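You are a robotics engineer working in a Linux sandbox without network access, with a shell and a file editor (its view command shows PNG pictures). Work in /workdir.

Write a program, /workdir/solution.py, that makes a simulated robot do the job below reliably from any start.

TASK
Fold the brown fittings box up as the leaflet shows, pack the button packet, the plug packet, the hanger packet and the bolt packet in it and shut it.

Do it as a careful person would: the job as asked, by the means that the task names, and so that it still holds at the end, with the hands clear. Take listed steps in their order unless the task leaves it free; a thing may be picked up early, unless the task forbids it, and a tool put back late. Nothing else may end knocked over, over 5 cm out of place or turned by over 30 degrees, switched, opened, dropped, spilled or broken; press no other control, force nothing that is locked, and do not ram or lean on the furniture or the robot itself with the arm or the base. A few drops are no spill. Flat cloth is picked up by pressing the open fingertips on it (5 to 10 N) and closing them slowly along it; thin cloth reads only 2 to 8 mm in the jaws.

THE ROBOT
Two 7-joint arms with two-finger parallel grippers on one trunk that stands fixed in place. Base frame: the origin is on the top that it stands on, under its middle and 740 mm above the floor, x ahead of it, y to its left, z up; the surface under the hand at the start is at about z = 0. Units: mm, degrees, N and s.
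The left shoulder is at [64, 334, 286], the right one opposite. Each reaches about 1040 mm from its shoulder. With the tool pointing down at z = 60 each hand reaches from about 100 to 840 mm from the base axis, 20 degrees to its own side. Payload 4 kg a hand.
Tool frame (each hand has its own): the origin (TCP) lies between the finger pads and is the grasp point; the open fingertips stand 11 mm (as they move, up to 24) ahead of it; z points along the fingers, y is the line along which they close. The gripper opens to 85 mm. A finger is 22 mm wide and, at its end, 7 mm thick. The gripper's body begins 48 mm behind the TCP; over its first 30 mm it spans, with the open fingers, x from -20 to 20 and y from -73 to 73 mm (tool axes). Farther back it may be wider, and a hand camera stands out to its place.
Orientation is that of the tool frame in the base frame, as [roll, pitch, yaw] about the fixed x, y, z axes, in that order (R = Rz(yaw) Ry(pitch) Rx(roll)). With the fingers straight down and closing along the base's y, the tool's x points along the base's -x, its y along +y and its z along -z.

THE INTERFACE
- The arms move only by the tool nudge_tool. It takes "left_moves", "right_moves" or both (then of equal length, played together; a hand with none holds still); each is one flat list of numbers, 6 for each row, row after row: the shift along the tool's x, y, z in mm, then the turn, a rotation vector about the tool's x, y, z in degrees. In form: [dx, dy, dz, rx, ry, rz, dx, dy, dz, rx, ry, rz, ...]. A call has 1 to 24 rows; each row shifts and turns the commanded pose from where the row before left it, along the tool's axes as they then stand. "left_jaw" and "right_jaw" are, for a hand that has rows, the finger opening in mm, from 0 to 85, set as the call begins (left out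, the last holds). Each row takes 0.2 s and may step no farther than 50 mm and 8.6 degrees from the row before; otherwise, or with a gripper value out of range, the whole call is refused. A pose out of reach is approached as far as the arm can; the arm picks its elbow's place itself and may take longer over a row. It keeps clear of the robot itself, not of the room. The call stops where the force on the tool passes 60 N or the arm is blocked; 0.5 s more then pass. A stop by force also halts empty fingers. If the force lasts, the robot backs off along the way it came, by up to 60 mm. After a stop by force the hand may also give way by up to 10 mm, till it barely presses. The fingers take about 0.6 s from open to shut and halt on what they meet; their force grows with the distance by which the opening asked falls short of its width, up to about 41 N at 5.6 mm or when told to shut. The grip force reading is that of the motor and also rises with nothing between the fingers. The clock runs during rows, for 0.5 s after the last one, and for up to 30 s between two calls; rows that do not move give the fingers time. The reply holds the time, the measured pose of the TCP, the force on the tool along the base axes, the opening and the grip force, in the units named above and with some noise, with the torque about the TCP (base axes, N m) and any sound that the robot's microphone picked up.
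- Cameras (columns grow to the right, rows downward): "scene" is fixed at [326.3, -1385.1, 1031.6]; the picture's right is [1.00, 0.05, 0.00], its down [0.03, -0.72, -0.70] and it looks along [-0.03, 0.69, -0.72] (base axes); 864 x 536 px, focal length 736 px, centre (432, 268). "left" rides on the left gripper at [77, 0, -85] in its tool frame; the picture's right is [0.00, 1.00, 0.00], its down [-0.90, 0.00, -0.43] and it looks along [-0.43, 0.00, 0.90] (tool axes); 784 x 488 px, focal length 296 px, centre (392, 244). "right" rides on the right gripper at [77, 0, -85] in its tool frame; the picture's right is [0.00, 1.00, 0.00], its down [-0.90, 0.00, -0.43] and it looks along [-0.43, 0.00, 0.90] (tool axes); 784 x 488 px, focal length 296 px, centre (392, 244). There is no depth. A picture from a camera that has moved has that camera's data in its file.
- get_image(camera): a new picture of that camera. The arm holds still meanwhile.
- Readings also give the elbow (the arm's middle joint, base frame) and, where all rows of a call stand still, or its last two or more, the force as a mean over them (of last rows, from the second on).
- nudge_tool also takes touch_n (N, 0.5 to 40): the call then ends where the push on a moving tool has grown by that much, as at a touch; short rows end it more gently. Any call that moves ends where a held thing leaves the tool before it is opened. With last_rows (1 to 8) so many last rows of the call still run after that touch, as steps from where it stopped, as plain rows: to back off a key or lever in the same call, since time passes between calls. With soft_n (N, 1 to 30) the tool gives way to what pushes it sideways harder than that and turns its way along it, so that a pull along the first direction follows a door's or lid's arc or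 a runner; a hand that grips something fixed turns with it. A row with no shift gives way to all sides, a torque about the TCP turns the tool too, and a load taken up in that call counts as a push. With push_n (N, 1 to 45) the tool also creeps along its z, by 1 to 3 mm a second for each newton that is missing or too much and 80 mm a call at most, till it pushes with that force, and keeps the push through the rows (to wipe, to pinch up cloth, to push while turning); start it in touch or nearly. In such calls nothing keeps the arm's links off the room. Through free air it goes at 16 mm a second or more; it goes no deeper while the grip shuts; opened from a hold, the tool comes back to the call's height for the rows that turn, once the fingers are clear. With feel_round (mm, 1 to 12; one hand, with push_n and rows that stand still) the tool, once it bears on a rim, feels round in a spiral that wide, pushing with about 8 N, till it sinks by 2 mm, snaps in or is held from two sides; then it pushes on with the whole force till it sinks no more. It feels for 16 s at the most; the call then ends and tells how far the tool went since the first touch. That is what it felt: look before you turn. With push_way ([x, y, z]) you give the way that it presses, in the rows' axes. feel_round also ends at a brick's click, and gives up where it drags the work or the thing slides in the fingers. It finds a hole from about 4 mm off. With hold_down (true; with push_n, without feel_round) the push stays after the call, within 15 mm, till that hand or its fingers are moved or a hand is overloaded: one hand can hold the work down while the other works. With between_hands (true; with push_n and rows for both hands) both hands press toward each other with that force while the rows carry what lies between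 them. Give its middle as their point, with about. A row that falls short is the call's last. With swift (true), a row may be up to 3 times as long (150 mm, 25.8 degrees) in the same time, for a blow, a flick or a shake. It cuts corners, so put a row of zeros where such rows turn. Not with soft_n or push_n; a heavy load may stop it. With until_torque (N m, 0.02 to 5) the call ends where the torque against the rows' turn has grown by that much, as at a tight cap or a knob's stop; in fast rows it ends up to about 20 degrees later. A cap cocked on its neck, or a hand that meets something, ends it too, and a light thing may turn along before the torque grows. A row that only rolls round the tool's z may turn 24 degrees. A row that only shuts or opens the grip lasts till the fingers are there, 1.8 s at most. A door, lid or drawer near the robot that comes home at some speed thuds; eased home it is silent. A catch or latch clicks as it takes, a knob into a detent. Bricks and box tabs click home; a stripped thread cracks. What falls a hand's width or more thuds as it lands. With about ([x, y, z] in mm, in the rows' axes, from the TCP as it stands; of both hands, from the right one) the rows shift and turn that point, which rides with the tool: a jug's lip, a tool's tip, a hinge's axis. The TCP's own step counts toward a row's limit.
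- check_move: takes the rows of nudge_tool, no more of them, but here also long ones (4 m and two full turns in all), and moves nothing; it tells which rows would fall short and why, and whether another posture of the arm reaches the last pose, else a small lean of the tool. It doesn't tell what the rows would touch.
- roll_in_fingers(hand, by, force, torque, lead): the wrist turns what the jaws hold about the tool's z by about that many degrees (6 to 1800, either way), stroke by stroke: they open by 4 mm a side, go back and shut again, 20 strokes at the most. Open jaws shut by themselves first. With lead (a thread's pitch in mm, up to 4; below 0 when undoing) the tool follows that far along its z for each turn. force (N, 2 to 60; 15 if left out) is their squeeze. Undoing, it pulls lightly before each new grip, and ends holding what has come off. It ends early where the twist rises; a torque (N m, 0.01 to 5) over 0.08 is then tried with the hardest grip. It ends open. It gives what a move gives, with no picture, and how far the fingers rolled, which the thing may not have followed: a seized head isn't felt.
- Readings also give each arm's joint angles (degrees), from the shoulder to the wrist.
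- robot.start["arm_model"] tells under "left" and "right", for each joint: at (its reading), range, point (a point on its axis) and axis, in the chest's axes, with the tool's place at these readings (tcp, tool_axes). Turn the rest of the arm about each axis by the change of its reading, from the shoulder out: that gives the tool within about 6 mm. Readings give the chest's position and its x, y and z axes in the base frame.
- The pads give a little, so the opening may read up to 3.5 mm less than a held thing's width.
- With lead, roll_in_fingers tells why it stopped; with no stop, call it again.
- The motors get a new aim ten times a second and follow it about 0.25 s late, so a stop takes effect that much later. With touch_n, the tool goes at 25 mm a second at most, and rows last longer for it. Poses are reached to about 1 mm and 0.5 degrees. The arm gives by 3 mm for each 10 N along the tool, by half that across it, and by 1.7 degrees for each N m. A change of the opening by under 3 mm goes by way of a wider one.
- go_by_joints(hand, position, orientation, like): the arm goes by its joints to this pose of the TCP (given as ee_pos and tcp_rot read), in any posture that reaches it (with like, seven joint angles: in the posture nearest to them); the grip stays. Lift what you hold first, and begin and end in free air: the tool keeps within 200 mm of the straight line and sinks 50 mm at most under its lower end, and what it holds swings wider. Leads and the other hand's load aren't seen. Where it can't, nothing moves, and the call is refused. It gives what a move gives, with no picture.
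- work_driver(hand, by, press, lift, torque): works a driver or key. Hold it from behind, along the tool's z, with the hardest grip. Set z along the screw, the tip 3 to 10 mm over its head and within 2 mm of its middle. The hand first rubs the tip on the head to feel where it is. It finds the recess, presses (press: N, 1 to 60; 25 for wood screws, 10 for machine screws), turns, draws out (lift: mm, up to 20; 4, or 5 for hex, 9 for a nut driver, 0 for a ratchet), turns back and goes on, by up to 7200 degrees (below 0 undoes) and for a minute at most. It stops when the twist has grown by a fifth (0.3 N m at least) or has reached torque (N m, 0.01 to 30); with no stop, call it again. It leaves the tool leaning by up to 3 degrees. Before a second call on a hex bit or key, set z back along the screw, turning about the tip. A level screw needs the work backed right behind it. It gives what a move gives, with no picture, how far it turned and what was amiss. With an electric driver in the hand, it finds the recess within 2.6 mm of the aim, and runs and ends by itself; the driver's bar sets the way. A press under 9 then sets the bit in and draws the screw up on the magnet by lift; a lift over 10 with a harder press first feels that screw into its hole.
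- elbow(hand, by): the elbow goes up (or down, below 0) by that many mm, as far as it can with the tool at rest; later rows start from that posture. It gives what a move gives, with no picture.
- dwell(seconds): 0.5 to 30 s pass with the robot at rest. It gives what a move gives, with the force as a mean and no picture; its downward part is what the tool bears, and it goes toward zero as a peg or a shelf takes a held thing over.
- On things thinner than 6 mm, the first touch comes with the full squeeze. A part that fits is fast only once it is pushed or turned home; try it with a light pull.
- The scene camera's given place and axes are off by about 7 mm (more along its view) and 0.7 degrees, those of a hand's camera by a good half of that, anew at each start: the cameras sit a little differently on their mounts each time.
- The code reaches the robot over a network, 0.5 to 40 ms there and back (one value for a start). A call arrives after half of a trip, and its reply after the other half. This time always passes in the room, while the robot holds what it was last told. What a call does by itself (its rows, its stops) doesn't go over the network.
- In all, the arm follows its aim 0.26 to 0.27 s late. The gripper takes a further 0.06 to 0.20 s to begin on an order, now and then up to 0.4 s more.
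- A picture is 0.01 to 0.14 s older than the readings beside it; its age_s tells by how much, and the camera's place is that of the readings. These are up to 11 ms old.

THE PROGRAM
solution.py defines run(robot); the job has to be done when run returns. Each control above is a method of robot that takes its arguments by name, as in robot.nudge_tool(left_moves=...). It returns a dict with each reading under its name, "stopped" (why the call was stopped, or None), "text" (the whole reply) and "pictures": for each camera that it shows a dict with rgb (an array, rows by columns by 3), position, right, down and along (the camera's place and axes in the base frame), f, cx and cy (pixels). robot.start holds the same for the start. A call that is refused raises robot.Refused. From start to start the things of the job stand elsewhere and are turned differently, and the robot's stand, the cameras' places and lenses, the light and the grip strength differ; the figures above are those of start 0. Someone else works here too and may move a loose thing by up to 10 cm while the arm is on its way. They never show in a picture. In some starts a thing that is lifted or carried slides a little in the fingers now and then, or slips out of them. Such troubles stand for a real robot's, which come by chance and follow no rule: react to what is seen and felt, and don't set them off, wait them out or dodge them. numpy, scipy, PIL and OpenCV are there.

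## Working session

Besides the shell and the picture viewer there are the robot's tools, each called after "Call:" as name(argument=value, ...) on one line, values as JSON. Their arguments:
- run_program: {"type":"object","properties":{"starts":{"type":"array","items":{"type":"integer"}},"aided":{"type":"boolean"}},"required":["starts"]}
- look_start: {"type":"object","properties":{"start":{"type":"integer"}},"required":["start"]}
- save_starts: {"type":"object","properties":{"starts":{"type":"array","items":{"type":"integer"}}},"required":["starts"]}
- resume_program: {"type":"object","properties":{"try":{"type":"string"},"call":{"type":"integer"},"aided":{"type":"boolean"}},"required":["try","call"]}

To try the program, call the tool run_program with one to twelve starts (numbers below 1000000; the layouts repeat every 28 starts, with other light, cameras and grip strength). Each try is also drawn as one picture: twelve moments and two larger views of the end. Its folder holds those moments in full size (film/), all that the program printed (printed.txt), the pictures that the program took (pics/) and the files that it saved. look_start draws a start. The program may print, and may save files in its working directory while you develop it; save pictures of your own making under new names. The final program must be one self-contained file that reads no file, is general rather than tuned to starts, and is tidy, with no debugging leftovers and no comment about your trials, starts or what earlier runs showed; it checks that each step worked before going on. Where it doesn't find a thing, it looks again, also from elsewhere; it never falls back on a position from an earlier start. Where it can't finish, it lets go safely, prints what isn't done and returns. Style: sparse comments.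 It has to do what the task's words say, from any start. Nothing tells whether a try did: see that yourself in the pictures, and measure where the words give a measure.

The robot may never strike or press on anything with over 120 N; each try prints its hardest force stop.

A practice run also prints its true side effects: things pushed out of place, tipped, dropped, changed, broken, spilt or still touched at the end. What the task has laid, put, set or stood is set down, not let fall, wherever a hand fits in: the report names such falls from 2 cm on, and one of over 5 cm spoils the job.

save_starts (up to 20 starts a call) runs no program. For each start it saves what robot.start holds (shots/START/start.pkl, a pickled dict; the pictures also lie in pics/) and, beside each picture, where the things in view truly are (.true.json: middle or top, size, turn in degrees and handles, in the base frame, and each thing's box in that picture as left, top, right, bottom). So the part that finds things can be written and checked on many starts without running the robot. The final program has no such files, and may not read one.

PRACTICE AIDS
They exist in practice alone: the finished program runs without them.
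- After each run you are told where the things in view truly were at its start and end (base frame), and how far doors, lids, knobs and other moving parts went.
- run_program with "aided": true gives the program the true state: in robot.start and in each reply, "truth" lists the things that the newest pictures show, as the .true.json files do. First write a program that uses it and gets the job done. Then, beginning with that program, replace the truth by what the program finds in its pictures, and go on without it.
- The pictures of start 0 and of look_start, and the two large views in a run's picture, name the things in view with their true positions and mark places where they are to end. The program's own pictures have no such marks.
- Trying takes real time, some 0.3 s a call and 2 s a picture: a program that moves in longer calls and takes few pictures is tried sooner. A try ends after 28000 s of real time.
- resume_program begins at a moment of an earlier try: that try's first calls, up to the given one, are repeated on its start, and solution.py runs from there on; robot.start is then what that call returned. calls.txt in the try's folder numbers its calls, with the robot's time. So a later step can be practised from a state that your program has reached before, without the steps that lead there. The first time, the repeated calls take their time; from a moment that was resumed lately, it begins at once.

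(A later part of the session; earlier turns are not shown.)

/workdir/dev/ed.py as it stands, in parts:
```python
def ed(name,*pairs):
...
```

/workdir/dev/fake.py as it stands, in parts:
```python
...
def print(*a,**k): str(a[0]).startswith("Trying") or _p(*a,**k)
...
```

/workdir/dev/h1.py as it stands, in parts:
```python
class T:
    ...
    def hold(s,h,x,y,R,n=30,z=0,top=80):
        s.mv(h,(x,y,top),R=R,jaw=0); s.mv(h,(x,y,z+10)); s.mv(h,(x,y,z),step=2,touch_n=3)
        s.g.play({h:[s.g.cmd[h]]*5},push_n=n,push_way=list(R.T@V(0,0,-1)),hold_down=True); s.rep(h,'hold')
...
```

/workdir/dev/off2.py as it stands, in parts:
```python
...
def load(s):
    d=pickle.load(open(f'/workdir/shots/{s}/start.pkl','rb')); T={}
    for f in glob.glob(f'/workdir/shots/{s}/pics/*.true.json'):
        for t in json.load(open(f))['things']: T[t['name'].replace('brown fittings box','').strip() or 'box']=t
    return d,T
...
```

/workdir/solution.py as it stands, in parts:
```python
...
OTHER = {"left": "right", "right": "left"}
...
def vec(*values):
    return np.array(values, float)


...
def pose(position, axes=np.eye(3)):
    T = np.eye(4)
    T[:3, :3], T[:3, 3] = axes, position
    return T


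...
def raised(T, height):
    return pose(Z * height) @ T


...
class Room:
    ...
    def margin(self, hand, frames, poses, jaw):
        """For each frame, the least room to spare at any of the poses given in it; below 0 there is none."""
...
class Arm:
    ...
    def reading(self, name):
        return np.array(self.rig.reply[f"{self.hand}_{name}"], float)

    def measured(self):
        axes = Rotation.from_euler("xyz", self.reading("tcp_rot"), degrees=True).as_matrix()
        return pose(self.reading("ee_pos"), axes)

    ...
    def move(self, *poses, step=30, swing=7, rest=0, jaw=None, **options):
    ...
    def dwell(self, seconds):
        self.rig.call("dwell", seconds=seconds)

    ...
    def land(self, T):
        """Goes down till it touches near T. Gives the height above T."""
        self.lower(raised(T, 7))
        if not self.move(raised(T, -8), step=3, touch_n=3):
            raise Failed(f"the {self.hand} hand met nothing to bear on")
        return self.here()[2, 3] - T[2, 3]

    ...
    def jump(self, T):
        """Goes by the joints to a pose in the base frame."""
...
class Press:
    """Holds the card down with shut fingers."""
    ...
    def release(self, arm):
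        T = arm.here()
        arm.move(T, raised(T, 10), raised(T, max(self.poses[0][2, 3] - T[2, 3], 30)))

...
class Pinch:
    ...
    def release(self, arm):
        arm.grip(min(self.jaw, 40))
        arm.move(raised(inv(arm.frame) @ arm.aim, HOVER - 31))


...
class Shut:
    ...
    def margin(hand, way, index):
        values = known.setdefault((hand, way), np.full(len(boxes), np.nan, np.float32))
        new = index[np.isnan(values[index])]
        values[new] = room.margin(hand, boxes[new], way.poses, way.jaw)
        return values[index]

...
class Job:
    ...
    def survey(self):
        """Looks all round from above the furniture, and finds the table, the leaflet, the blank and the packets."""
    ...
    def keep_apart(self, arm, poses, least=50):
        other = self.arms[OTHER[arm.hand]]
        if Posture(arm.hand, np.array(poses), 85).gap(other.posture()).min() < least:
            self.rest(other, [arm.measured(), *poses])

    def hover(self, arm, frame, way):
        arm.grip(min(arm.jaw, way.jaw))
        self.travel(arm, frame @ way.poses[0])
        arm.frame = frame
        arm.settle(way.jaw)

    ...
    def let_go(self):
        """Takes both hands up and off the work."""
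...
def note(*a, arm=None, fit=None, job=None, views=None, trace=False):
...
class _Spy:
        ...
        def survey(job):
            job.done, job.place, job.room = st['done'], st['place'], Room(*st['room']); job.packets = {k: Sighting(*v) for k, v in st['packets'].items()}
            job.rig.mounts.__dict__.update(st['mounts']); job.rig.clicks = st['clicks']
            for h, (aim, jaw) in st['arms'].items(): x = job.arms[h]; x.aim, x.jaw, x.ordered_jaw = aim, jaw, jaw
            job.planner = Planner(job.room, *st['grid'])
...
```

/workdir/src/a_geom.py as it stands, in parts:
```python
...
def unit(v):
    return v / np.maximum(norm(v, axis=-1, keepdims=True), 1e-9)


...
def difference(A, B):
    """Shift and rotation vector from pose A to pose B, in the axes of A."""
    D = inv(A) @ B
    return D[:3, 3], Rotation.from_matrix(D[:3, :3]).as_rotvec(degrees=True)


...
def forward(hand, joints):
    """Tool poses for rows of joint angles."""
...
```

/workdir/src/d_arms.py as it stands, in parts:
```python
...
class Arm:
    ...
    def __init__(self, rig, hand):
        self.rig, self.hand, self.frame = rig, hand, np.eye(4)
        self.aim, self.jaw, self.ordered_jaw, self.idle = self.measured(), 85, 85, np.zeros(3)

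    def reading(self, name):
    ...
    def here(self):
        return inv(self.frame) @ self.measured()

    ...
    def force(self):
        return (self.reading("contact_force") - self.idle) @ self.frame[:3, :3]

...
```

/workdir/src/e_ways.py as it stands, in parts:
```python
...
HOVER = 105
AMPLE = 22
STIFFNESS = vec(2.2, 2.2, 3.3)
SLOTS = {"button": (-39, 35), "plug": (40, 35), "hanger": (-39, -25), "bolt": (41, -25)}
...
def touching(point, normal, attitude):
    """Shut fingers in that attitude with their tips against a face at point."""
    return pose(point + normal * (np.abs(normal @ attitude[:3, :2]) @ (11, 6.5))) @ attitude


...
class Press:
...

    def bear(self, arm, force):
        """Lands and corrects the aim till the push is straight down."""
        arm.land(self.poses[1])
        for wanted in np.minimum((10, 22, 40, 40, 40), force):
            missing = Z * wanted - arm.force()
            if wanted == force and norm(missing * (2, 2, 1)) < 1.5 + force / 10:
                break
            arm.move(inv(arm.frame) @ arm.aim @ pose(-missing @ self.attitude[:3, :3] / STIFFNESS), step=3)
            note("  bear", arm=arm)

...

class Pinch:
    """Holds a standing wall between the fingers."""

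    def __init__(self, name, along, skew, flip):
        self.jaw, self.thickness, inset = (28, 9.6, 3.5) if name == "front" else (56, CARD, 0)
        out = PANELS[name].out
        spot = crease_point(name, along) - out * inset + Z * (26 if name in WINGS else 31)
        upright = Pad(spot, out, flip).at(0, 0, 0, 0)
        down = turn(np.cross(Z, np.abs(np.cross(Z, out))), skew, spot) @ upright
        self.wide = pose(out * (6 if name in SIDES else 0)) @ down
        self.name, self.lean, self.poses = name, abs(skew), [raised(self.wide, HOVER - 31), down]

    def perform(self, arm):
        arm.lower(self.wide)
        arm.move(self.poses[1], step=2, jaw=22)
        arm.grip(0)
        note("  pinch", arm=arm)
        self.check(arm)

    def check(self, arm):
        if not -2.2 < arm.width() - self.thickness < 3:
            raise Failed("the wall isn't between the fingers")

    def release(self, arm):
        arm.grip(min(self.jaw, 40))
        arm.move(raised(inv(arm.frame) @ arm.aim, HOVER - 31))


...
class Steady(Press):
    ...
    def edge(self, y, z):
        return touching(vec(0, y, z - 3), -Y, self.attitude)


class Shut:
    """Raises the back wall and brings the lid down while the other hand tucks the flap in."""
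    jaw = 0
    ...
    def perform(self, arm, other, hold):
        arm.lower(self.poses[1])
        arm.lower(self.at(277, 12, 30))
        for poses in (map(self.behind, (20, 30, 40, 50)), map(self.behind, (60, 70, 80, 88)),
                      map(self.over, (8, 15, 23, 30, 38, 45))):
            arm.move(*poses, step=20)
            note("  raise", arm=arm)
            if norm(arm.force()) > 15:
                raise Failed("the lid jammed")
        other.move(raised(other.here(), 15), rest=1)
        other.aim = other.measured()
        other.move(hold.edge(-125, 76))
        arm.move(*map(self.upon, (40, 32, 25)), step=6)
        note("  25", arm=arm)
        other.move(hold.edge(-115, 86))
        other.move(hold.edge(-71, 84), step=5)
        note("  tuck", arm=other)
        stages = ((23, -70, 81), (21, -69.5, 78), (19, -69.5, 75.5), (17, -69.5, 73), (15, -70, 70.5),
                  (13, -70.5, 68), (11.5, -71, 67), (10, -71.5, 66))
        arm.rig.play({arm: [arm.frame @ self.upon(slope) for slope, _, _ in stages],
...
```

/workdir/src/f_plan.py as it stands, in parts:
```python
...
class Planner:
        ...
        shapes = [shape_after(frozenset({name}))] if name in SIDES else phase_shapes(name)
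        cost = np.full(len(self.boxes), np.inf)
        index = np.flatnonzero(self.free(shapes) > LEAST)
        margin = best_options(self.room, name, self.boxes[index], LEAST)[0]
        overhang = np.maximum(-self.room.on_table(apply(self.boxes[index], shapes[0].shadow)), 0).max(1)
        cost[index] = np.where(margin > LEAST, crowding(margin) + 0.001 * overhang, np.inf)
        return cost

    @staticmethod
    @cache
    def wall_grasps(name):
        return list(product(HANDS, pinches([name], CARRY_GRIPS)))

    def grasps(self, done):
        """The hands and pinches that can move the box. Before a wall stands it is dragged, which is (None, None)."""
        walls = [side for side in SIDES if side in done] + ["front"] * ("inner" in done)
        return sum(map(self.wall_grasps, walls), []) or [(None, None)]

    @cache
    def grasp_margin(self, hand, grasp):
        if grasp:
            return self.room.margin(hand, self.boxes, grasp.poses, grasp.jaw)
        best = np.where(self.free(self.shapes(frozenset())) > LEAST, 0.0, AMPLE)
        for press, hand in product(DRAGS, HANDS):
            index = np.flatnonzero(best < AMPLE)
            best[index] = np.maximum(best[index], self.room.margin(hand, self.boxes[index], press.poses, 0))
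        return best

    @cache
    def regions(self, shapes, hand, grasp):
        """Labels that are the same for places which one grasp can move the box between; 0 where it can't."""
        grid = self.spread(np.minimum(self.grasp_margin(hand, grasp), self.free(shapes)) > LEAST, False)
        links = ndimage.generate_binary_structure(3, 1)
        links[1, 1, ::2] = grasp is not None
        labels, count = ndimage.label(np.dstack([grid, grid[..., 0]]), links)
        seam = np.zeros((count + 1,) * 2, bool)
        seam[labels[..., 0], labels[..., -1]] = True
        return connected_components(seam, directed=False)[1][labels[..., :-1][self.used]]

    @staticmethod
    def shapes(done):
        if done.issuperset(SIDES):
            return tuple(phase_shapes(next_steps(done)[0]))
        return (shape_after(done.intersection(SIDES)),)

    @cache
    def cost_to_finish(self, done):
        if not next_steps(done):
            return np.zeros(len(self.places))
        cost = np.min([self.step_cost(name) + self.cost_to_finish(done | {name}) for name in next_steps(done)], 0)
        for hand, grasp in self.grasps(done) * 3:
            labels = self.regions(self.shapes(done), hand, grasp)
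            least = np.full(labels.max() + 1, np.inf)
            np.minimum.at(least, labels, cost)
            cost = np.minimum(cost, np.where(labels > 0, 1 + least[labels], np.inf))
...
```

```bash
cd /workdir && cat src/a_geom.py; grep -h -E "  drag|dragged" runs/055_start*/log.txt | cut -c1-140 | head -30
```

```text
"""Fold the fittings box, pack the four packets and shut it.

Box frame: origin under the middle of the base, y toward the lid, z up. Units: mm, degrees, N.
Poses are 4x4 matrices.
"""
from collections import namedtuple
from contextlib import suppress
from functools import cache, cached_property, partial
from itertools import chain, islice, product

import cv2
import numpy as np
from numpy.linalg import inv, norm
from scipy import ndimage
from scipy.sparse.csgraph import connected_components
from scipy.spatial import cKDTree
from scipy.spatial.transform import Rotation

HANDS = ("left", "right")
OTHER = {"left": "right", "right": "left"}
MIRROR = {"left": 1, "right": -1}
X, Y, Z = np.eye(3)


class Failed(Exception):
    """A step did not work."""


class Refused(Failed):
    """The robot would not make a move."""


class NoWay(Failed):
    """No clear route leads to a pose."""


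# ---------------------------------------------------------------- geometry

def vec(*values):
    return np.array(values, float)


def cos(angle):
    return np.cos(np.radians(angle))


def sin(angle):
    return np.sin(np.radians(angle))


def atan(y, x):
    return np.degrees(np.arctan2(y, x))


def corner_angle(a, b, opposite):
    return np.degrees(np.arccos((a ** 2 + b ** 2 - opposite ** 2) / (2 * a * b)))


def wrap(angle):
    return (angle + 180) % 360 - 180


def unit(v):
    return v / np.maximum(norm(v, axis=-1, keepdims=True), 1e-9)


def dot(a, b):
    return np.einsum("...i,...i->...", a, b)


def pose(position, axes=np.eye(3)):
    T = np.eye(4)
    T[:3, :3], T[:3, 3] = axes, position
    return T


def turn(axis, angle, about=(0, 0, 0)):
    R = Rotation.from_rotvec(np.multiply(axis, angle), degrees=True).as_matrix()
    return pose(about - R @ about, R)


def tool(position, z, y):
    return pose(position, np.column_stack([np.cross(y, z), y, z]))


def planar(place):
    """Poses on the table for places (x, y, yaw)."""
    place = np.asarray(place, float)
    T = np.zeros(place.shape[:-1] + (4, 4)) + np.eye(4)
    c, s = cos(place[..., 2]), sin(place[..., 2])
    T[..., 0, 0], T[..., 0, 1], T[..., 1, 0], T[..., 1, 1] = c, -s, s, c
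    T[..., :2, 3] = place[..., :2]
    return T


def place_of(T):
    return vec(T[0, 3], T[1, 3], atan(T[1, 0], T[0, 0]))


def apply(T, points):
    return np.atleast_2d(points) @ np.swapaxes(T[..., :3, :3], -1, -2) + T[..., None, :3, 3]


def raised(T, height):
    return pose(Z * height) @ T


def difference(A, B):
    """Shift and rotation vector from pose A to pose B, in the axes of A."""
    D = inv(A) @ B
    return D[:3, 3], Rotation.from_matrix(D[:3, :3]).as_rotvec(degrees=True)


def stepped(A, shift, rotation):
    return A @ pose(shift) @ turn(rotation, 1)


def outline(corners, spacing):
    """Points along a closed polygon, and their outward normals."""
    corners = np.asarray(corners, float)
    following = np.roll(corners, -1, 0)
    sense = np.sign((corners[:, 0] * following[:, 1] - corners[:, 1] * following[:, 0]).sum())
    points, normals = [], []
    for a, b in zip(corners, following):
        n = max(1, round(norm(b - a) / spacing))
        points += [vec(*(a + (b - a) * (k + 0.5) / n), 0) for k in range(n)]
        normals += [sense * unit(vec(b[1] - a[1], a[0] - b[0], 0))] * n
    return np.array(points), np.array(normals)


def rectangle(x0, x1, y0, y1):
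    return [(x0, y0), (x1, y0), (x1, y1), (x0, y1)]


def at_height(corners, z):
    return np.column_stack([corners, np.full(len(corners), float(z))])


def segment_distance(points, a, b):
    along = np.clip(dot(points - a, b - a) / dot(b - a, b - a), 0, 1)
    off = points - a - along[..., None] * (b - a)
    return np.sqrt(dot(off, off))


# ---------------------------------------------------------------- the robot's build

UPPER_ARM, FOREARM, WRIST = 420.8, 314.3, 309.5
SHOULDER = {hand: vec(60, 330 * MIRROR[hand], 285.8) for hand in HANDS}
TRUNK = [(vec(60, 330, 0), vec(60, 330, 290), 50), (vec(60, -330, 0), vec(60, -330, 290), 50),
         (vec(0, 0, 0), vec(0, 0, 50), 48), (vec(-95, 0, 90), vec(45, 0, 80), 38),
         (vec(0, 0, 90), vec(-240, 0, 990), 20)]


def tip_length(jaw):
    """How far the fingertips stand ahead of the TCP."""
    return np.sqrt(57.5 ** 2 - (jaw / 2 - 5.7) ** 2) - 33


@cache
def hand_spheres(jaw):
    """Spheres (x, y, z, radius) that fill a hand, the four of the fingertips first."""
    tip = tip_length(jaw)
    paired = [(0, jaw / 2, tip - 12, 12), (0, jaw / 2 + 2, tip - 30, 13), (0, 14 + 0.47 * jaw, -28, 19),
              (0, 30 + 0.3 * jaw, -48, 19), (0, 45 + 0.13 * jaw, -70, 20), (0, 30, -92, 24), (62, 24, -157, 27)]
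    single = [(0, 0, -55, 22), (-44, 0, -103, 26), (80, 0, -102, 26), (0, 0, -112, 40), (0, 0, -155, 45),
              (0, 0, -205, 43), (0, 0, -255, 46), (0, 0, -WRIST, 54)]
    return np.array([(x, y * s, z, r) for x, y, z, r in paired for s in (1, -1)] + single)


class Posture:
    """An arm, elbow up, at one tool pose or at an array of them."""

    def __init__(self, hand, T, jaw=0):
        self.hand, self.T, self.spheres = hand, T, hand_spheres(round(jaw))
        self.radii = self.spheres[:, 3]
        self.wrist = T[..., :3, 3] - WRIST * T[..., :3, 2]
        d = self.wrist - SHOULDER[hand]
        self.span, self.radius = norm(d, axis=-1), norm(d[..., :2], axis=-1)
        span = np.clip(self.span, 120, UPPER_ARM + FOREARM - 0.1)
        self.pitch = atan(self.radius, d[..., 2]) - corner_angle(UPPER_ARM, span, FOREARM)
        self.bend, self.out = 180 - corner_angle(UPPER_ARM, FOREARM, span), unit(d * vec(1, 1, 0))
        upper = self.out * sin(self.pitch)[..., None] + Z * cos(self.pitch)[..., None]
        self.elbow = SHOULDER[hand] + UPPER_ARM * upper

    @cached_property
    def centres(self):
        return apply(self.T, self.spheres[:, :3])

    @cached_property
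    def joints(self):
        ez, ey, m = unit(self.wrist - self.elbow), np.cross(Z, self.out), MIRROR[self.hand]
        x, y, z = (self.T[..., :3, k] for k in range(3))
        return np.stack([-m * atan(self.out[..., 1], self.out[..., 0]), self.pitch, 0 * self.pitch, self.bend,
                         m * atan(dot(ey, z), dot(np.cross(ey, ez), z)),
                         np.degrees(np.arccos(np.clip(dot(ez, z), -1, 1))), m * atan(-dot(ez, y), dot(ez, x))], -1)

    def limb_spheres(self):
        shoulder, elbow, wrist = SHOULDER[self.hand], self.elbow[..., None, :], self.wrist[..., None, :]
        upper = shoulder + (elbow - shoulder) * vec(0.45, 0.65, 0.85, 1)[:, None]
        fore = elbow + (wrist - elbow) * vec(0.25, 0.5, 0.75)[:, None]
        return np.concatenate([upper, fore], -2), vec(50, 50, 55, 65, 50, 45, 45)

    def range_margin(self):
        """Room left to the ends of the arm's reach and joints, a degree counting as 3 mm."""
        q = np.abs(self.joints)
        return np.min([self.span - 250, 728 - self.span, self.radius - 150, 3 * (165 - q[..., 0]),
                       3 * (160 - q[..., 4]), 3 * (113 - q[..., 5]), 3 * (q[..., 5] - 10),
                       3 * (168 - q[..., 6])], 0)

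    def gap(self, other):
        """Clearance from the other arm."""
        apart = self.centres[..., :, None, :] - other.centres[..., None, :, :]
        hands = (np.sqrt(dot(apart, apart)) - self.radii[:, None] - other.radii).min((-1, -2))
        return np.minimum(hands, self.limb_gap(other))

    def limb_gap(self, other):
        gaps = []
        for a, b in ((self, other), (other, self)):
            centres, radii = a.limb_spheres()
            knots = [SHOULDER[b.hand], b.elbow, b.wrist, b.wrist + 200 * b.T[..., :3, 2]]
            for p, q in zip(knots, knots[1:]):
                gaps.append((segment_distance(centres, p[..., None, :], q[..., None, :]) - radii).min(-1) - 62)
        return np.min(gaps, 0)


def forward(hand, joints):
    """Tool poses for rows of joint angles."""
    q, m = joints.T, MIRROR[hand]
    upper = Rotation.from_euler("ZY", np.column_stack([-m * q[0], q[1]]), degrees=True)
    fore = upper * Rotation.from_euler("ZY", np.column_stack([m * q[2], q[3]]), degrees=True)
    end = fore * Rotation.from_euler("ZYZ", np.column_stack([m * q[4], q[5], m * q[6] + 180]), degrees=True)
    T = np.tile(np.eye(4), (len(joints), 1, 1))
    T[:, :3, :3] = end.as_matrix()
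    T[:, :3, 3] = SHOULDER[hand] + upper.apply(Z * UPPER_ARM) + fore.apply(Z * FOREARM) + end.apply(Z * WRIST)
    return T


def pointing(tip, toward=0, lean=0, roll=0, jaw=0):
    """Fingertips at tip, the hand leaning toward an azimuth, its camera that way turned on by roll."""
    down = tool(Z * tip_length(jaw), -Z, -Y)
    return pose(tip) @ turn(Z, toward) @ turn(Y, lean) @ turn(Z, roll) @ down


  drag | tip 61 -282 6 e -1 1 2 F -1 1 6 w 0.0 box [42 -137 2.5]
dragged right 16 [112 -32 0.0] [328 -469 54]
  drag | tip 25 -160 3 e -1 0 3 F -3 4 9 w 0.0 box [19 -36 1.3]
dragged right 0 [33 -0.4 0.0] [356 -477 56]
  drag | tip 65 -151 6 e 0 0 2 F -1 2 6 w 0.2 box [54 -113 1.5]
dragged right 16 [109 -27 0.0] [360 -468 52]
  drag | tip 3 -143 3 e -1 1 2 F -0 2 6 w 0.2 box [1.1 -20 -0.3]
dragged right 0 [13 -7.4 0.0] [360 -468 54]
  drag | tip 87 -154 5 e 0 2 5 F -2 5 8 w 0.0 box [79 -131 1.8]
dragged right 16 [67 -101 0.0] [146 62 4.4]
  drag | tip 77 -161 6 e -1 -0 2 F -0 4 8 w 0.4 box [54 -124 1.3]
dragged left 16 [64 -103 0.0] [215 -38 6.5]
  drag | tip 42 -79 3 e -0 1 4 F -2 3 9 w 0.4 box [36 -61 1.0]
dragged left 0 [37 -49 0.0] [239 -77 7.9]
  drag | tip 1 -6 3 e 0 1 4 F -2 5 10 w 0.4 box [2.2 -6.4 0.2]
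dragged left 0 [3.1 -6.1 0.0] [239 -77 8.6]
  drag | tip 77 -88 3 e -1 3 5 F -0 2 8 w 0.0 box [62 -67 1.8]
dragged right 0 [53 -61 0.0] [89 117 0.1]
  drag | tip 4 -10 3 e -1 3 4 F -0 5 6 w 0.0 box [2.5 -6.6 0.1]
dragged right 0 [3.1 -8.0 0.0] [89 117 1.8]
```

```bash
cd /workdir && cat > exp <<'E'
#!/bin/bash
# exp FILE [build args]
f=$1; shift; cd /workdir; ./build "$@" && cat $f >> solution.py
E
chmod +x exp && cat > dev/x_comp.py <<'E'

def _finish(job):
    job.survey(); data = []
    def rec(arm, tag): data.append((tag, arm.hand, arm.aim.copy(), arm.measured(), arm.reading('contact_force') - arm.idle, arm.reading('joint angles'))); _pk.dump(data, open('comp.pkl', 'wb'))
    for k, (hand, spot, toward, lean, roll) in enumerate([('right', (330, -260), 0, 0, 0), ('right', (400, -380), 180, 16, 90), ('right', (330, -250), 90, 27, 90), ('right', (300, -380), 0, 38, 0), ('right', (440, 60), -135, 27, 90),
            ('right', (440, 380), -120, 38, 0), ('left', (440, 380), 0, 0, 90), ('left', (440, 0), 0, 0, 45), ('left', (330, -250), 115, 16, 0), ('left', (400, -380), 115, 27, 90), ('left', (440, -100), 45, 27, 90)]):
        arm = job.arms[hand]
        opts = [Press(vec(*spot, 0), toward, lean, roll + r) for r in (0, 180, 90, 270)]
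        p = next((p for p in opts if job.room.margin(hand, np.eye(4)[None], p.poses, 0)[0] > 3), None)
        if p is None: note('skip', k); continue
        try:
            job.keep_apart(arm, p.poses); job.hover(arm, np.eye(4), p); arm.land(p.poses[1]); A = arm.aim.copy()
            for d in ((0, 0, -4), (0, 0, -9), (2.5, 0, -9), (-2.5, 0, -9), (0, 2.5, -9), (0, -2.5, -9)):
                arm.move(pose(d) @ A, rest=3); rec(arm, k); note(' x', k, d, arm=arm)
            if k in (0, 6):
                arm.dwell(3); note(' dwell', arm=arm)
                o = job.arms[OTHER[hand]]; o.frame = np.eye(4); o.move(raised(o.aim, 5)); note(' other', arm=arm)
                o.jump(raised(o.aim, 5)); note(' jump', arm=arm)
                arm.move(rest=3); note(' own', arm=arm)
                arm.move(rest=3, push_n=30, hold_down=True); note(' push', arm=arm)
                arm.move(pose(X * 2) @ arm.aim, rest=2, push_n=30, hold_down=True); note(' push+x', arm=arm)
                arm.move(pose(Y * 2) @ arm.aim, rest=2, push_n=30, hold_down=True); note(' push+y', arm=arm)
                arm.move(rest=1); note(' own', arm=arm)
                arm.dwell(3); note(' dwell', arm=arm)
                arm.move(raised(arm.aim, 40), rest=2); note(' up', arm=arm); arm.aim = arm.measured()
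            p.release(arm)
        except Failed as f: note('fail', k, f); job.let_go()
Job.finish = _finish
E
./exp dev/x_comp.py
```

```text
2003 lines
```

Call:
run_program(starts=[27], aided=true)

```text
start 27: the program ran to its end; ended at 247 s after 109 calls; force stops 0; side effects: none; picture: runs/056_start27/film.png
truly, at the start (base frame, mm): brown fittings box middle [234.0, 205.0, 2.0], turned -170.0 degrees; button packet middle [348.0, 463.0, 10.0], turned 152.0 degrees; brown fittings box inside top [235.0, 203.0, 3.0], turned -170.0 degrees; plug packet middle [191.0, 644.0, 9.0], turned -29.0 degrees; hanger packet middle [385.0, 687.0, 9.0], turned -126.0 degrees; bolt packet middle [236.0, 515.0, 9.0], turned -16.0 degrees; brown fittings box left lid wing middle [372.0, 11.0, 2.0], turned to 0.0 degrees (shut 90.0, open 0.0); brown fittings box left back ear middle [364.0, 118.0, 2.0], turned to 0.0 degrees (shut 90.0, open 0.0); brown fittings box lid middle [270.0, -3.0, 2.0], turned to 0.0 degrees (shut 90.0, open 0.0); brown fittings box back wall middle [253.0, 98.0, 2.0], turned to -0.0 degrees (shut 90.0, open 0.0); brown fittings box left side middle [346.0, 224.0, 2.0], turned to -0.0 degrees (shut 90.0, open 0.0); brown fittings box lid flap middle [287.0, -100.0, 2.0], turned to 0.0 degrees (shut 90.0, open 0.0); brown fittings box right lid wing middle [170.0, -24.0, 2.0], turned to 0.0 degrees (shut 90.0, open 0.0); brown fittings box right back ear middle [141.0, 80.0, 2.0], turned to 0.0 degrees (shut 90.0, open 0.0); brown fittings box left front ear middle [328.0, 330.0, 2.0], turned to -0.0 degrees (shut 90.0, open 0.0); brown fittings box right side middle [123.0, 186.0, 2.0], turned to -0.0 degrees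 (shut 90.0, open 0.0)
truly, at the end (base frame, mm): brown fittings box middle [234.0, 205.0, 2.0], turned -170.0 degrees; button packet middle [348.0, 463.0, 10.0], turned 152.0 degrees; brown fittings box inside top [235.0, 203.0, 3.0], turned -170.0 degrees; plug packet middle [191.0, 644.0, 9.0], turned -29.0 degrees; hanger packet middle [385.0, 687.0, 9.0], turned -126.0 degrees; bolt packet middle [236.0, 515.0, 9.0], turned -16.0 degrees; brown fittings box left lid wing middle [372.0, 11.0, 2.0], turned to 0.0 degrees (shut 90.0, open 0.0); brown fittings box lid flap middle [287.0, -100.0, 2.0], turned to 0.0 degrees (shut 90.0, open 0.0); brown fittings box lid middle [270.0, -3.0, 2.0], turned to 0.0 degrees (shut 90.0, open 0.0); brown fittings box left back ear middle [364.0, 118.0, 2.0], turned to 0.0 degrees (shut 90.0, open 0.0); brown fittings box back wall middle [253.0, 98.0, 2.0], turned to -0.0 degrees (shut 90.0, open 0.0); brown fittings box right lid wing middle [170.0, -24.0, 2.0], turned to 0.0 degrees (shut 90.0, open 0.0); brown fittings box left side middle [346.0, 224.0, 2.0], turned to -0.0 degrees (shut 90.0, open 0.0); brown fittings box right back ear middle [141.0, 80.0, 2.0], turned to 0.0 degrees (shut 90.0, open 0.0); brown fittings box right side middle [123.0, 186.0, 2.0], turned to -0.0 degrees (shut 90.0, open 0.0)
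truly, parts that move: brown fittings box left lid wing turns from 90 (shut) to 0 (open) degrees: 0 at the start, 0 to 0 on the way, 0 at the end; brown fittings box left back ear turns from 90 (shut) to 0 (open) degrees: 0 at the start, 0 to 0 on the way, 0 at the end; brown fittings box lid turns from 90 (shut) to 0 (open) degrees: 0 at the start, 0 to 0 on the way, 0 at the end; brown fittings box back wall turns from 90 (shut) to 0 (open) degrees: -0 at the start, -0 to -0 on the way, -0 at the end; brown fittings box left side turns from 90 (shut) to 0 (open) degrees: -0 at the start, -0 to -0 on the way, -0 at the end; brown fittings box lid flap turns from 90 (shut) to 0 (open) degrees: 0 at the start, 0 to 0 on the way, 0 at the end; brown fittings box right lid wing turns from 90 (shut) to 0 (open) degrees: 0 at the start, 0 to 0 on the way, 0 at the end; brown fittings box right back ear turns from 90 (shut) to 0 (open) degrees: 0 at the start, 0 to 0 on the way, 0 at the end
```

```bash
cd /workdir && sed 's/ w 0.*//' runs/056_start27/log.txt | grep -vE "^ x ([1-57-9]|10) " | tail -40 | cut -c1-120
cat > dev/fitc.py <<'E'
import pickle,glob
exec(open('/workdir/src/a_geom.py').read())
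from scipy.optimize import nnls
np.set_printoptions(precision=2,suppress=True,linewidth=200)
D=pickle.load(open(glob.glob('/workdir/runs/056*/comp.pkl')[0],'rb'))
A=[];b=[];tags=[]
for tag,hand,aim,meas,F,q in D:
    T=forward(hand,np.vstack([q,q+np.eye(7)*0.01])); tips=T[:,:3,3]+T[:,:3,2]*24
    J=(tips[1:]-tips[0])/np.radians(0.01)/1000
    e=(meas[:3,3]+24*meas[:3,2])-(aim[:3,3]+24*aim[:3,2]); z=meas[:3,2]
    cols=[J[i]*(J[i]@F) for i in range(7)]+[z*(z@F),F-z*(z@F)]
    A.append(np.array(cols).T); b.append(e); tags.append(tag)
A=np.array(A);b=np.array(b)
for name,G in (('all',np.eye(9)),('grp',np.array([[1,1,1,1,0,0,0,0,0],[0,0,0,0,1,1,1,0,0]]).T)):
    c,r=nnls(A.reshape(-1,9)@G,b.ravel()); res=(A@G@c-b); print(name,c,res.std(0))
for t in sorted(set(tags)):
    k=[i for i,x in enumerate(tags) if x==t][1]; print(t,D[k][4],b[k],(A@G@c)[k])
E
python3 dev/fitc.py
```

```text
start
room 0.31 [112 193 90] 1.29 [-116 301 84]
find_box (([234 204 -170] 0.25 0.90)) doubt 0.25 share 0.90 pic9 ERR [0.5 0.5 -0.2]
packet button (1.54 [347 462 153] (66 40 20))
packet plug (1.71 [191 644 150] (64 42 18))
packet hanger (1.44 [385 687 54] (70 40 18))
packet bolt (1.29 [235 515 164] (62 36 18))
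skip 0
skip 1
skip 4
skip 5
 x 6 (0 0 -4) | tip 439 379 0 e 0 0 4 F -2 -0 8
 x 6 (0 0 -9) | tip 439 379 -0 e 0 -0 9 F -6 -0 21
 x 6 (2.50 0 -9) | tip 439 379 -0 e -2 -0 9 F -9 -0 22
 x 6 (-2.50 0 -9) | tip 439 379 -0 e 2 0 9 F -2 -2 20
 x 6 (0 2.50 -9) | tip 439 379 -0 e -0 -2 9 F -6 -5 21
 x 6 (0 -2.50 -9) | tip 440 379 -0 e 0 2 9 F -7 3 21
 dwell | tip 440 379 -0 e 0 2 9 F -6 3 21
 other | tip 440 379 -0 e 0 2 9 F -6 3 21
 jump | tip 440 379 -0 e 0 2 9 F -5 3 21
 own | tip 440 379 -0 e 0 2 9 F -6 3 20
 push | tip 440 379 -0 e 0 2 9 F -9 3 30
 push+x | tip 439 379 -0 e -2 2 9 F -12 3 29
 push+y | tip 440 379 -0 e -2 0 9 F -10 -1 29
 own | tip 440 379 -0 e -2 0 9 F -10 -1 28
 dwell | tip 440 379 -0 e -2 0 9 F -10 -1 28
 up | tip 442 379 29 e 1 0 -2 F -0 0 0
END t 246.8 cpu 10
all [0.   0.96 1.46 0.97 3.26 2.57 0.   0.29 0.  ] [0.68 0.65 0.71]
grp [1.59 2.63] [1.7  1.58 2.15]
2 [-1.  -0.5 28.2] [-0.12  0.01  8.77] [ 1.01 -3.19  4.71]
3 [-1.6  1.6 24.7] [ 0.03 -0.11  8.97] [-3.9   0.6   5.58]
6 [-5.8 -0.5 20.9] [ 0.04 -0.03  8.9 ] [0.23 0.15 3.66]
7 [-4.1  5.4 18.2] [ 0.11 -0.19  8.9 ] [1.82 0.31 5.76]
8 [-3.7  3.4 13. ] [-0.01 -0.02  8.98] [-0.53 -4.92  7.83]
9 [-3.7  6.3 12.1] [ 0.67 -1.31  8.95] [ 0.94 -4.32 10.25]
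10 [-3.7  5.7 16.7] [ 0.11 -0.29  8.79] [ 0.12 -1.94  7.63]
```

```bash
cd /workdir && cat dev/ed.py && python3 - <<'E'
exec(open('/workdir/dev/ed.py').read())
ed('e', ('    def bear(self, arm, force):', 'class Pinch:'), '''    @staticmethod
    def corrected(arm, force):
        """The aim that should give this push, straight down."""
        return pose((arm.force() - Z * force) / STIFFNESS) @ inv(arm.frame) @ arm.aim

    def bear(self, arm, force):
        arm.land(self.poses[1])
        for _ in range(2):
            arm.move(self.corrected(arm, force), step=3, rest=2)
        note("  bear", arm=arm)

    def perform(self, arm):
        self.bear(arm, 14)
        way = arm.strain()
        for _ in range(2):
            arm.move(self.corrected(arm, arm.force()[2]), rest=3, push_n=self.force, push_way=way, hold_down=True)
            note("  hold", arm=arm)

    @staticmethod
    def lift_off(arm):
        arm.move(rest=3, push_n=2, push_way=arm.strain())
        note("  eased", arm=arm)
        arm.aim = arm.measured()
        arm.move(raised(arm.here(), 15), rest=1)
        arm.aim = arm.measured()

    def release(self, arm):
        if arm.force()[2] > 5:
            self.lift_off(arm)
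        arm.move(raised(arm.here(), max(self.poses[0][2, 3] - arm.here()[2, 3], 15)))

    def drag(self, arm, shift):
        self.bear(arm, 8)
        arm.move(pose(shift) @ inv(arm.frame) @ arm.aim, step=6)
        note("  drag", arm=arm)
        arm.move(arm.here(), raised(arm.here(), HOVER))


''')
E
grep -n "def strain" src/*.py; sed -n '/^class Press/,/^class Pinch/p' src/e_ways.py | tail -12
```

```text
def ed(name,*pairs):
    import glob
    p=glob.glob(f'/workdir/src/{name}_*.py')[0]; s=open(p).read()
    for a,b in zip(pairs[::2],pairs[1::2]):
        if isinstance(a,tuple):
            i=s.index(a[0]); j=s.index(a[1],i+1) if a[1] else len(s); s=s[:i]+b+s[j:]
        else:
            assert s.count(a)==1,(s.count(a),a); s=s.replace(a,b)
    open(p,'w').write(s)
        if arm.force()[2] > 5:
            self.lift_off(arm)
        arm.move(raised(arm.here(), max(self.poses[0][2, 3] - arm.here()[2, 3], 15)))

    def drag(self, arm, shift):
        self.bear(arm, 8)
        arm.move(pose(shift) @ inv(arm.frame) @ arm.aim, step=6)
        note("  drag", arm=arm)
        arm.move(arm.here(), raised(arm.here(), HOVER))


class Pinch:
```

```bash
cd /workdir && python3 - <<'E'
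exec(open('/workdir/dev/ed.py').read())
ed('e', '''        way = arm.strain()
        for _ in range(2):
            arm.move(self.corrected(arm, arm.force()[2]), rest=3, push_n=self.force, push_way=way, hold_down=True)
''','''        arm.push_way = unit(difference(arm.measured(), arm.aim)[0]).tolist()
        for _ in range(2):
            T = self.corrected(arm, arm.force()[2])
            arm.move(T, rest=3, push_n=self.force, push_way=arm.push_way, hold_down=True)
''', 'push_way=arm.strain()', 'push_way=arm.push_way',
'''        if arm.force()[2] > 5:
            self.lift_off(arm)
        arm.move(raised(arm.here(), max(self.poses[0][2, 3] - arm.here()[2, 3], 15)))
''','''        self.lift_off(arm)
        arm.move(self.poses[0])
''',
'STIFFNESS = vec(2.2, 2.2, 3.3)','STIFFNESS = vec(1.5, 1.5, 2.5)',
'''        other.move(raised(other.here(), 15), rest=1)
        other.aim = other.measured()
''','''        hold.lift_off(other)
''',
'''        return touching(vec(0, y, z - 3), -Y, self.attitude)
''','''        return touching(vec(0, y, z - 3), -Y, self.attitude)

    def release(self, arm):
        arm.move(self.edge(-125, HOVER + 20))
''')
ed('d','''        self.aim, self.jaw, self.ordered_jaw, self.idle = self.measured(), 85, 85, np.zeros(3)
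''','''        self.aim, self.jaw, self.ordered_jaw = self.measured(), 85, 85
        self.idle, self.push_way = np.zeros(3), None
''')
E
./build fails=3
```

```text
2020 lines
```

Call:
run_program(starts=[0,3,15,27], aided=true)

```text
start 0: the program ran to its end; ended at 279 s after 130 calls; force stops 0; side effects: none; picture: runs/057_start0/film.png
truly, at the start (base frame, mm): brown fittings box middle [217.0, -437.0, 2.0], turned 53.0 degrees; button packet middle [585.0, -492.0, 10.0], turned 41.0 degrees; brown fittings box inside top [215.0, -436.0, 3.0], turned 53.0 degrees; plug packet middle [488.0, -420.0, 9.0], turned 123.0 degrees; hanger packet middle [540.0, -742.0, 9.0], turned 122.0 degrees; bolt packet middle [510.0, -569.0, 9.0], turned 84.0 degrees; box leaflet middle [493.0, -165.0, 133.0], turned -45.0 degrees; brown fittings box inner wall middle [351.0, -537.0, 2.0], turned to -0.0 degrees (shut 90.0, open 0.0); brown fittings box wall top middle [327.0, -519.0, 2.0], turned to -0.0 degrees (shut 90.0, open 0.0); brown fittings box front wall middle [303.0, -501.0, 2.0], turned to -0.0 degrees (shut 90.0, open 0.0); brown fittings box right front ear middle [370.0, -410.0, 2.0], turned to -0.0 degrees (shut 90.0, open 0.0); brown fittings box left front ear middle [235.0, -592.0, 2.0], turned to -0.0 degrees (shut 90.0, open 0.0); brown fittings box right side middle [284.0, -346.0, 2.0], turned to -0.0 degrees (shut 90.0, open 0.0); brown fittings box right back ear middle [198.0, -282.0, 2.0], turned to 0.0 degrees (shut 90.0, open 0.0); brown fittings box left side middle [149.0, -527.0, 2.0], turned to -0.0 degrees (shut 90.0, open 0.0)
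truly, at the end (base frame, mm): brown fittings box middle [358.0, -484.0, 2.0], turned 58.0 degrees; button packet middle [660.0, -500.0, 10.0], turned 0.0 degrees; brown fittings box inside top [357.0, -483.0, 3.0], turned 58.0 degrees; plug packet middle [720.0, -400.0, 9.0], turned 0.0 degrees; hanger packet middle [540.0, -742.0, 9.0], turned 122.0 degrees; bolt packet middle [659.0, -620.0, 9.0], turned 0.0 degrees; brown fittings box front wall middle [450.0, -541.0, 2.0], turned to 0.1 degrees (shut 90.0, open 0.0); brown fittings box wall top middle [475.0, -557.0, 2.0], turned to 0.3 degrees (shut 90.0, open 0.0); brown fittings box inner wall middle [500.0, -573.0, 2.0], turned to 0.0 degrees (shut 90.0, open 0.0); brown fittings box back wall middle [266.0, -427.0, 2.0], turned to 0.0 degrees (shut 90.0, open 0.0); brown fittings box right front ear middle [509.0, -445.0, 2.0], turned to 0.1 degrees (shut 90.0, open 0.0); brown fittings box left back ear middle [207.0, -523.0, 2.0], turned to 0.1 degrees (shut 90.0, open 0.0); brown fittings box left front ear middle [390.0, -637.0, 2.0], turned to 0.3 degrees (shut 90.0, open 0.0); brown fittings box left side middle [298.0, -580.0, 2.0], turned to 0.1 degrees (shut 90.0, open 0.0); brown fittings box right back ear middle [326.0, -331.0, 2.0], turned to 0.1 degrees (shut 90.0, open 0.0); brown fittings box right side middle [418.0, -388.0, 2.0], turned to 0.1 degrees (shut 90.0, open 0.0)
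truly, parts that move: brown fittings box inner wall turns from 90 (shut) to 0 (open) degrees: -0 at the start, -0 to 0.1 on the way, 0 at the end; brown fittings box wall top turns from 90 (shut) to 0 (open) degrees: -0 at the start, -0 to 0.6 on the way, 0.3 at the end; brown fittings box front wall turns from 90 (shut) to 0 (open) degrees: -0 at the start, -0.1 to 0.1 on the way, 0.1 at the end; brown fittings box right front ear turns from 90 (shut) to 0 (open) degrees: -0 at the start, -0 to 0.1 on the way, 0.1 at the end; brown fittings box left front ear turns from 90 (shut) to 0 (open) degrees: -0 at the start, -0 to 0.3 on the way, 0.3 at the end; brown fittings box right side turns from 90 (shut) to 0 (open) degrees: -0 at the start, -0 to 0.1 on the way, 0.1 at the end; brown fittings box right back ear turns from 90 (shut) to 0 (open) degrees: 0 at the start, 0 to 0.1 on the way, 0.1 at the end; brown fittings box left side turns from 90 (shut) to 0 (open) degrees: -0 at the start, -0 to 0.1 on the way, 0.1 at the end
Trying again: stopped in row 4 (left hand): the arm was blocked (hand on something outside); the commanded pose is now the measured one
Trying again: stopped in row 4 (left hand): the arm was blocked (hand on something outside); the commanded pose is now the measured one

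start 3: the program ran to its end; ended at 1068 s after 512 calls; force stops 0; side effects: none; picture: runs/057_start3/film.png
truly, at the start (base frame, mm): brown fittings box middle [154.0, -134.0, 2.0], turned -175.0 degrees; button packet middle [244.0, 314.0, 10.0], turned -127.0 degrees; brown fittings box inside top [154.0, -136.0, 3.0], turned -175.0 degrees; plug packet middle [23.0, 110.0, 9.0], turned 16.0 degrees; hanger packet middle [185.0, 173.0, 9.0], turned -147.0 degrees; bolt packet middle [80.0, 187.0, 9.0], turned -4.0 degrees; brown fittings box left front ear middle [258.0, -17.0, 2.0], turned to -0.0 degrees (shut 90.0, open 0.0); brown fittings box left side middle [267.0, -125.0, 2.0], turned to -0.0 degrees (shut 90.0, open 0.0); brown fittings box wall top middle [143.0, 4.0, 2.0], turned to -0.0 degrees (shut 90.0, open 0.0); brown fittings box front wall middle [145.0, -26.0, 2.0], turned to -0.0 degrees (shut 90.0, open 0.0); brown fittings box inner wall middle [140.0, 33.0, 2.0], turned to -0.0 degrees (shut 90.0, open 0.0); brown fittings box left back ear middle [276.0, -232.0, 2.0], turned to 0.0 degrees (shut 90.0, open 0.0); brown fittings box back wall middle [163.0, -242.0, 2.0], turned to -0.0 degrees (shut 90.0, open 0.0)
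truly, at the end (base frame, mm): brown fittings box middle [255.0, -272.0, 2.0], turned 165.0 degrees; button packet middle [-41.0, -669.0, 10.0], turned -179.0 degrees; brown fittings box inside top [254.0, -274.0, 3.0], turned 165.0 degrees; plug packet middle [-201.0, -580.0, 9.0], turned -120.0 degrees; hanger packet middle [60.0, -741.0, 9.0], turned -180.0 degrees; bolt packet middle [-160.0, -699.0, 9.0], turned -60.0 degrees; brown fittings box lid middle [200.0, -476.0, 2.0], turned to 0.0 degrees (shut 90.0, open 0.0); brown fittings box right back ear middle [177.0, -337.0, 29.0], turned to 81.5 degrees (shut 90.0, open 0.0); brown fittings box back wall middle [227.0, -377.0, 2.0], turned to -0.0 degrees (shut 90.0, open 0.0); brown fittings box left back ear middle [289.0, -367.0, 28.0], turned to 81.3 degrees (shut 90.0, open 0.0); brown fittings box right lid wing middle [100.0, -453.0, 2.0], turned to 0.3 degrees (shut 90.0, open 0.0); brown fittings box left lid wing middle [298.0, -506.0, 2.0], turned to 0.2 degrees (shut 90.0, open 0.0); brown fittings box lid flap middle [174.0, -571.0, 2.0], turned to 0.1 degrees (shut 90.0, open 0.0); brown fittings box right side middle [171.0, -250.0, 28.0], turned to 88.8 degrees (shut 90.0, open 0.0); brown fittings box left side middle [339.0, -295.0, 28.0], turned to 89.6 degrees (shut 90.0, open 0.0); brown fittings box wall top middle [275.0, -196.0, 55.0], turned to 81.2 degrees (shut 90.0, open 0.0)
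truly, parts that move: brown fittings box left front ear turns from 90 (shut) to 0 (open) degrees: -0 at the start, -0 to 141.4 on the way, 89.6 at the end; brown fittings box left side turns from 90 (shut) to 0 (open) degrees: -0 at the start, -0 to 131.5 on the way, 89.6 at the end; brown fittings box wall top turns from 90 (shut) to 0 (open) degrees: -0 at the start, -0 to 97 on the way, 81.2 at the end; brown fittings box front wall turns from 90 (shut) to 0 (open) degrees: -0 at the start, -0 to 91.1 on the way, 89.5 at the end; brown fittings box inner wall turns from 90 (shut) to 0 (open) degrees: -0 at the start, -0 to 109.5 on the way, 97.9 at the end; brown fittings box left back ear turns from 90 (shut) to 0 (open) degrees: 0 at the start, 0 to 140 on the way, 81.3 at the end; brown fittings box back wall turns from 90 (shut) to 0 (open) degrees: -0 at the start, -0.1 to 0.3 on the way, -0 at the end; brown fittings box right front ear turns from 90 (shut) to 0 (open) degrees: -0 at the start, -0 to 140.6 on the way, 89.6 at the end
Trying again: stopped (right hand): the held thing left the tool; the commanded pose is now the measured one
Trying again: stopped in row 4 (left hand): the arm was blocked; the commanded pose is now the measured one

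start 15: the program ran to its end; ended at 1440 s after 720 calls; force stops 0; side effects: none; picture: runs/057_start15/film.png
truly, at the start (base frame, mm): brown fittings box middle [81.0, 162.0, 2.0], turned 4.0 degrees; button packet middle [130.0, -134.0, 10.0], turned -22.0 degrees; brown fittings box inside top [81.0, 163.0, 3.0], turned 4.0 degrees; plug packet middle [142.0, -226.0, 9.0], turned -152.0 degrees; hanger packet middle [244.0, -11.0, 9.0], turned -105.0 degrees; bolt packet middle [7.0, -166.0, 9.0], turned -39.0 degrees; box leaflet middle [478.0, 220.0, 133.0], turned -80.0 degrees
truly, at the end (base frame, mm): brown fittings box middle [259.0, -307.0, 2.0], turned -5.0 degrees; brown fittings box lid middle [260.0, -300.0, 54.0], turned to 92.8 degrees (shut 90.0, open 0.0); brown fittings box wall top middle [252.0, -385.0, 55.0], turned to 80.6 degrees (shut 90.0, open 0.0); brown fittings box front wall middle [252.0, -388.0, 28.0], turned to 89.5 degrees (shut 90.0, open 0.0); brown fittings box inner wall middle [253.0, -381.0, 30.0], turned to 98.6 degrees (shut 90.0, open 0.0); brown fittings box lid flap middle [253.0, -377.0, 31.0], turned to 86.9 degrees (shut 90.0, open 0.0); brown fittings box right front ear middle [309.0, -390.0, 28.0], turned to 89.6 degrees (shut 90.0, open 0.0); brown fittings box back wall middle [266.0, -224.0, 28.0], turned to 87.6 degrees (shut 90.0, open 0.0); brown fittings box left lid wing middle [177.0, -295.0, 33.0], turned to 88.0 degrees (shut 90.0, open 0.0); brown fittings box right lid wing middle [341.0, -310.0, 33.0], turned to 89.2 degrees (shut 90.0, open 0.0); brown fittings box right back ear middle [323.0, -234.0, 28.0], turned to 89.7 degrees (shut 90.0, open 0.0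); brown fittings box left side middle [173.0, -299.0, 28.0], turned to 89.4 degrees (shut 90.0, open 0.0); brown fittings box right side middle [346.0, -314.0, 28.0], turned to 89.4 degrees (shut 90.0, open 0.0)
truly, parts that move: brown fittings box right front ear turns from 90 (shut) to 0 (open) degrees: -0 at the start, -0 to 142.1 on the way, 89.6 at the end; brown fittings box right side turns from 90 (shut) to 0 (open) degrees: -0 at the start, -0 to 133.8 on the way, 89.4 at the end; brown fittings box inner wall turns from 90 (shut) to 0 (open) degrees: -0 at the start, -0.1 to 110.7 on the way, 98.6 at the end; brown fittings box wall top turns from 90 (shut) to 0 (open) degrees: -0 at the start, -0 to 97 on the way, 80.6 at the end; brown fittings box front wall turns from 90 (shut) to 0 (open) degrees: -0 at the start, -0 to 91 on the way, 89.5 at the end; brown fittings box left front ear turns from 90 (shut) to 0 (open) degrees: -0 at the start, -0 to 137.2 on the way, 89.6 at the end; brown fittings box left side turns from 90 (shut) to 0 (open) degrees: -0 at the start, -0 to 130.3 on the way, 89.4 at the end; brown fittings box back wall turns from 90 (shut) to 0 (open) degrees: -0 at the start, -0.2 to 90.5 on the way, 87.6 at the end
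Trying again: the button packet isn't between the fingers

start 27: the program ran to its end; ended at 1203 s after 642 calls; force stops 0; side effects: none; picture: runs/057_start27/film.png
truly, at the start (base frame, mm): brown fittings box middle [234.0, 205.0, 2.0], turned -170.0 degrees; button packet middle [348.0, 463.0, 10.0], turned 152.0 degrees; brown fittings box inside top [235.0, 203.0, 3.0], turned -170.0 degrees; plug packet middle [191.0, 644.0, 9.0], turned -29.0 degrees; hanger packet middle [385.0, 687.0, 9.0], turned -126.0 degrees; bolt packet middle [236.0, 515.0, 9.0], turned -16.0 degrees; brown fittings box left lid wing middle [372.0, 11.0, 2.0], turned to 0.0 degrees (shut 90.0, open 0.0); brown fittings box left back ear middle [364.0, 118.0, 2.0], turned to 0.0 degrees (shut 90.0, open 0.0); brown fittings box lid middle [270.0, -3.0, 2.0], turned to 0.0 degrees (shut 90.0, open 0.0); brown fittings box back wall middle [253.0, 98.0, 2.0], turned to -0.0 degrees (shut 90.0, open 0.0); brown fittings box left side middle [346.0, 224.0, 2.0], turned to -0.0 degrees (shut 90.0, open 0.0); brown fittings box lid flap middle [287.0, -100.0, 2.0], turned to 0.0 degrees (shut 90.0, open 0.0); brown fittings box right lid wing middle [170.0, -24.0, 2.0], turned to 0.0 degrees (shut 90.0, open 0.0); brown fittings box right back ear middle [141.0, 80.0, 2.0], turned to 0.0 degrees (shut 90.0, open 0.0); brown fittings box left front ear middle [328.0, 330.0, 2.0], turned to -0.0 degrees (shut 90.0, open 0.0); brown fittings box right side middle [123.0, 186.0, 2.0], turned to -0.0 degrees (shut 90.0, open 0.0)
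truly, at the end (base frame, mm): brown fittings box middle [335.0, -154.0, 2.0], turned -30.0 degrees; button packet middle [318.0, -104.0, 13.0], turned -31.0 degrees; brown fittings box inside top [336.0, -153.0, 3.0], turned -30.0 degrees; plug packet middle [388.0, -138.0, 12.0], turned 148.0 degrees; hanger packet middle [287.0, -155.0, 12.0], turned 149.0 degrees; bolt packet middle [358.0, -196.0, 12.0], turned 149.0 degrees; brown fittings box lid middle [425.0, 1.0, 72.0], turned to 42.8 degrees (shut 90.0, open 0.0); brown fittings box left back ear middle [326.0, -54.0, 29.0], turned to 81.2 degrees (shut 90.0, open 0.0); brown fittings box right back ear middle [426.0, -112.0, 29.0], turned to 82.2 degrees (shut 90.0, open 0.0); brown fittings box left lid wing middle [347.0, 30.0, 87.0], turned to 90.1 degrees (shut 90.0, open 0.0); brown fittings box right lid wing middle [490.0, -52.0, 87.0], turned to 88.4 degrees (shut 90.0, open 0.0); brown fittings box back wall middle [389.0, -61.0, 6.0], turned to 10.1 degrees (shut 90.0, open 0.0); brown fittings box lid flap middle [443.0, 31.0, 152.0], turned to 68.2 degrees (shut 90.0, open 0.0); brown fittings box left side middle [260.0, -111.0, 28.0], turned to 89.0 degrees (shut 90.0, open 0.0); brown fittings box right side middle [410.0, -198.0, 28.0], turned to 89.0 degrees (shut 90.0, open 0.0); brown fittings box wall top middle [296.0, -222.0, 55.0], turned to 85.7 degrees (shut 90.0, open 0.0)
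truly, parts that move: brown fittings box left lid wing turns from 90 (shut) to 0 (open) degrees: 0 at the start, 0 to 153.4 on the way, 90.1 at the end; brown fittings box left back ear turns from 90 (shut) to 0 (open) degrees: 0 at the start, 0 to 140.2 on the way, 81.2 at the end; brown fittings box lid turns from 90 (shut) to 0 (open) degrees: 0 at the start, -7.2 to 84.2 on the way, 42.8 at the end; brown fittings box back wall turns from 90 (shut) to 0 (open) degrees: -0 at the start, -0.2 to 90.5 on the way, 10.1 at the end; brown fittings box left side turns from 90 (shut) to 0 (open) degrees: -0 at the start, -0 to 131.3 on the way, 89 at the end; brown fittings box lid flap turns from 90 (shut) to 0 (open) degrees: 0 at the start, 0 to 119.1 on the way, 68.2 at the end; brown fittings box right lid wing turns from 90 (shut) to 0 (open) degrees: 0 at the start, 0 to 150.7 on the way, 88.4 at the end; brown fittings box right back ear turns from 90 (shut) to 0 (open) degrees: 0 at the start, -0.3 to 141.2 on the way, 82.2 at the end
Trying again: the lid didn't go in
Trying again: the box isn't where it was
```

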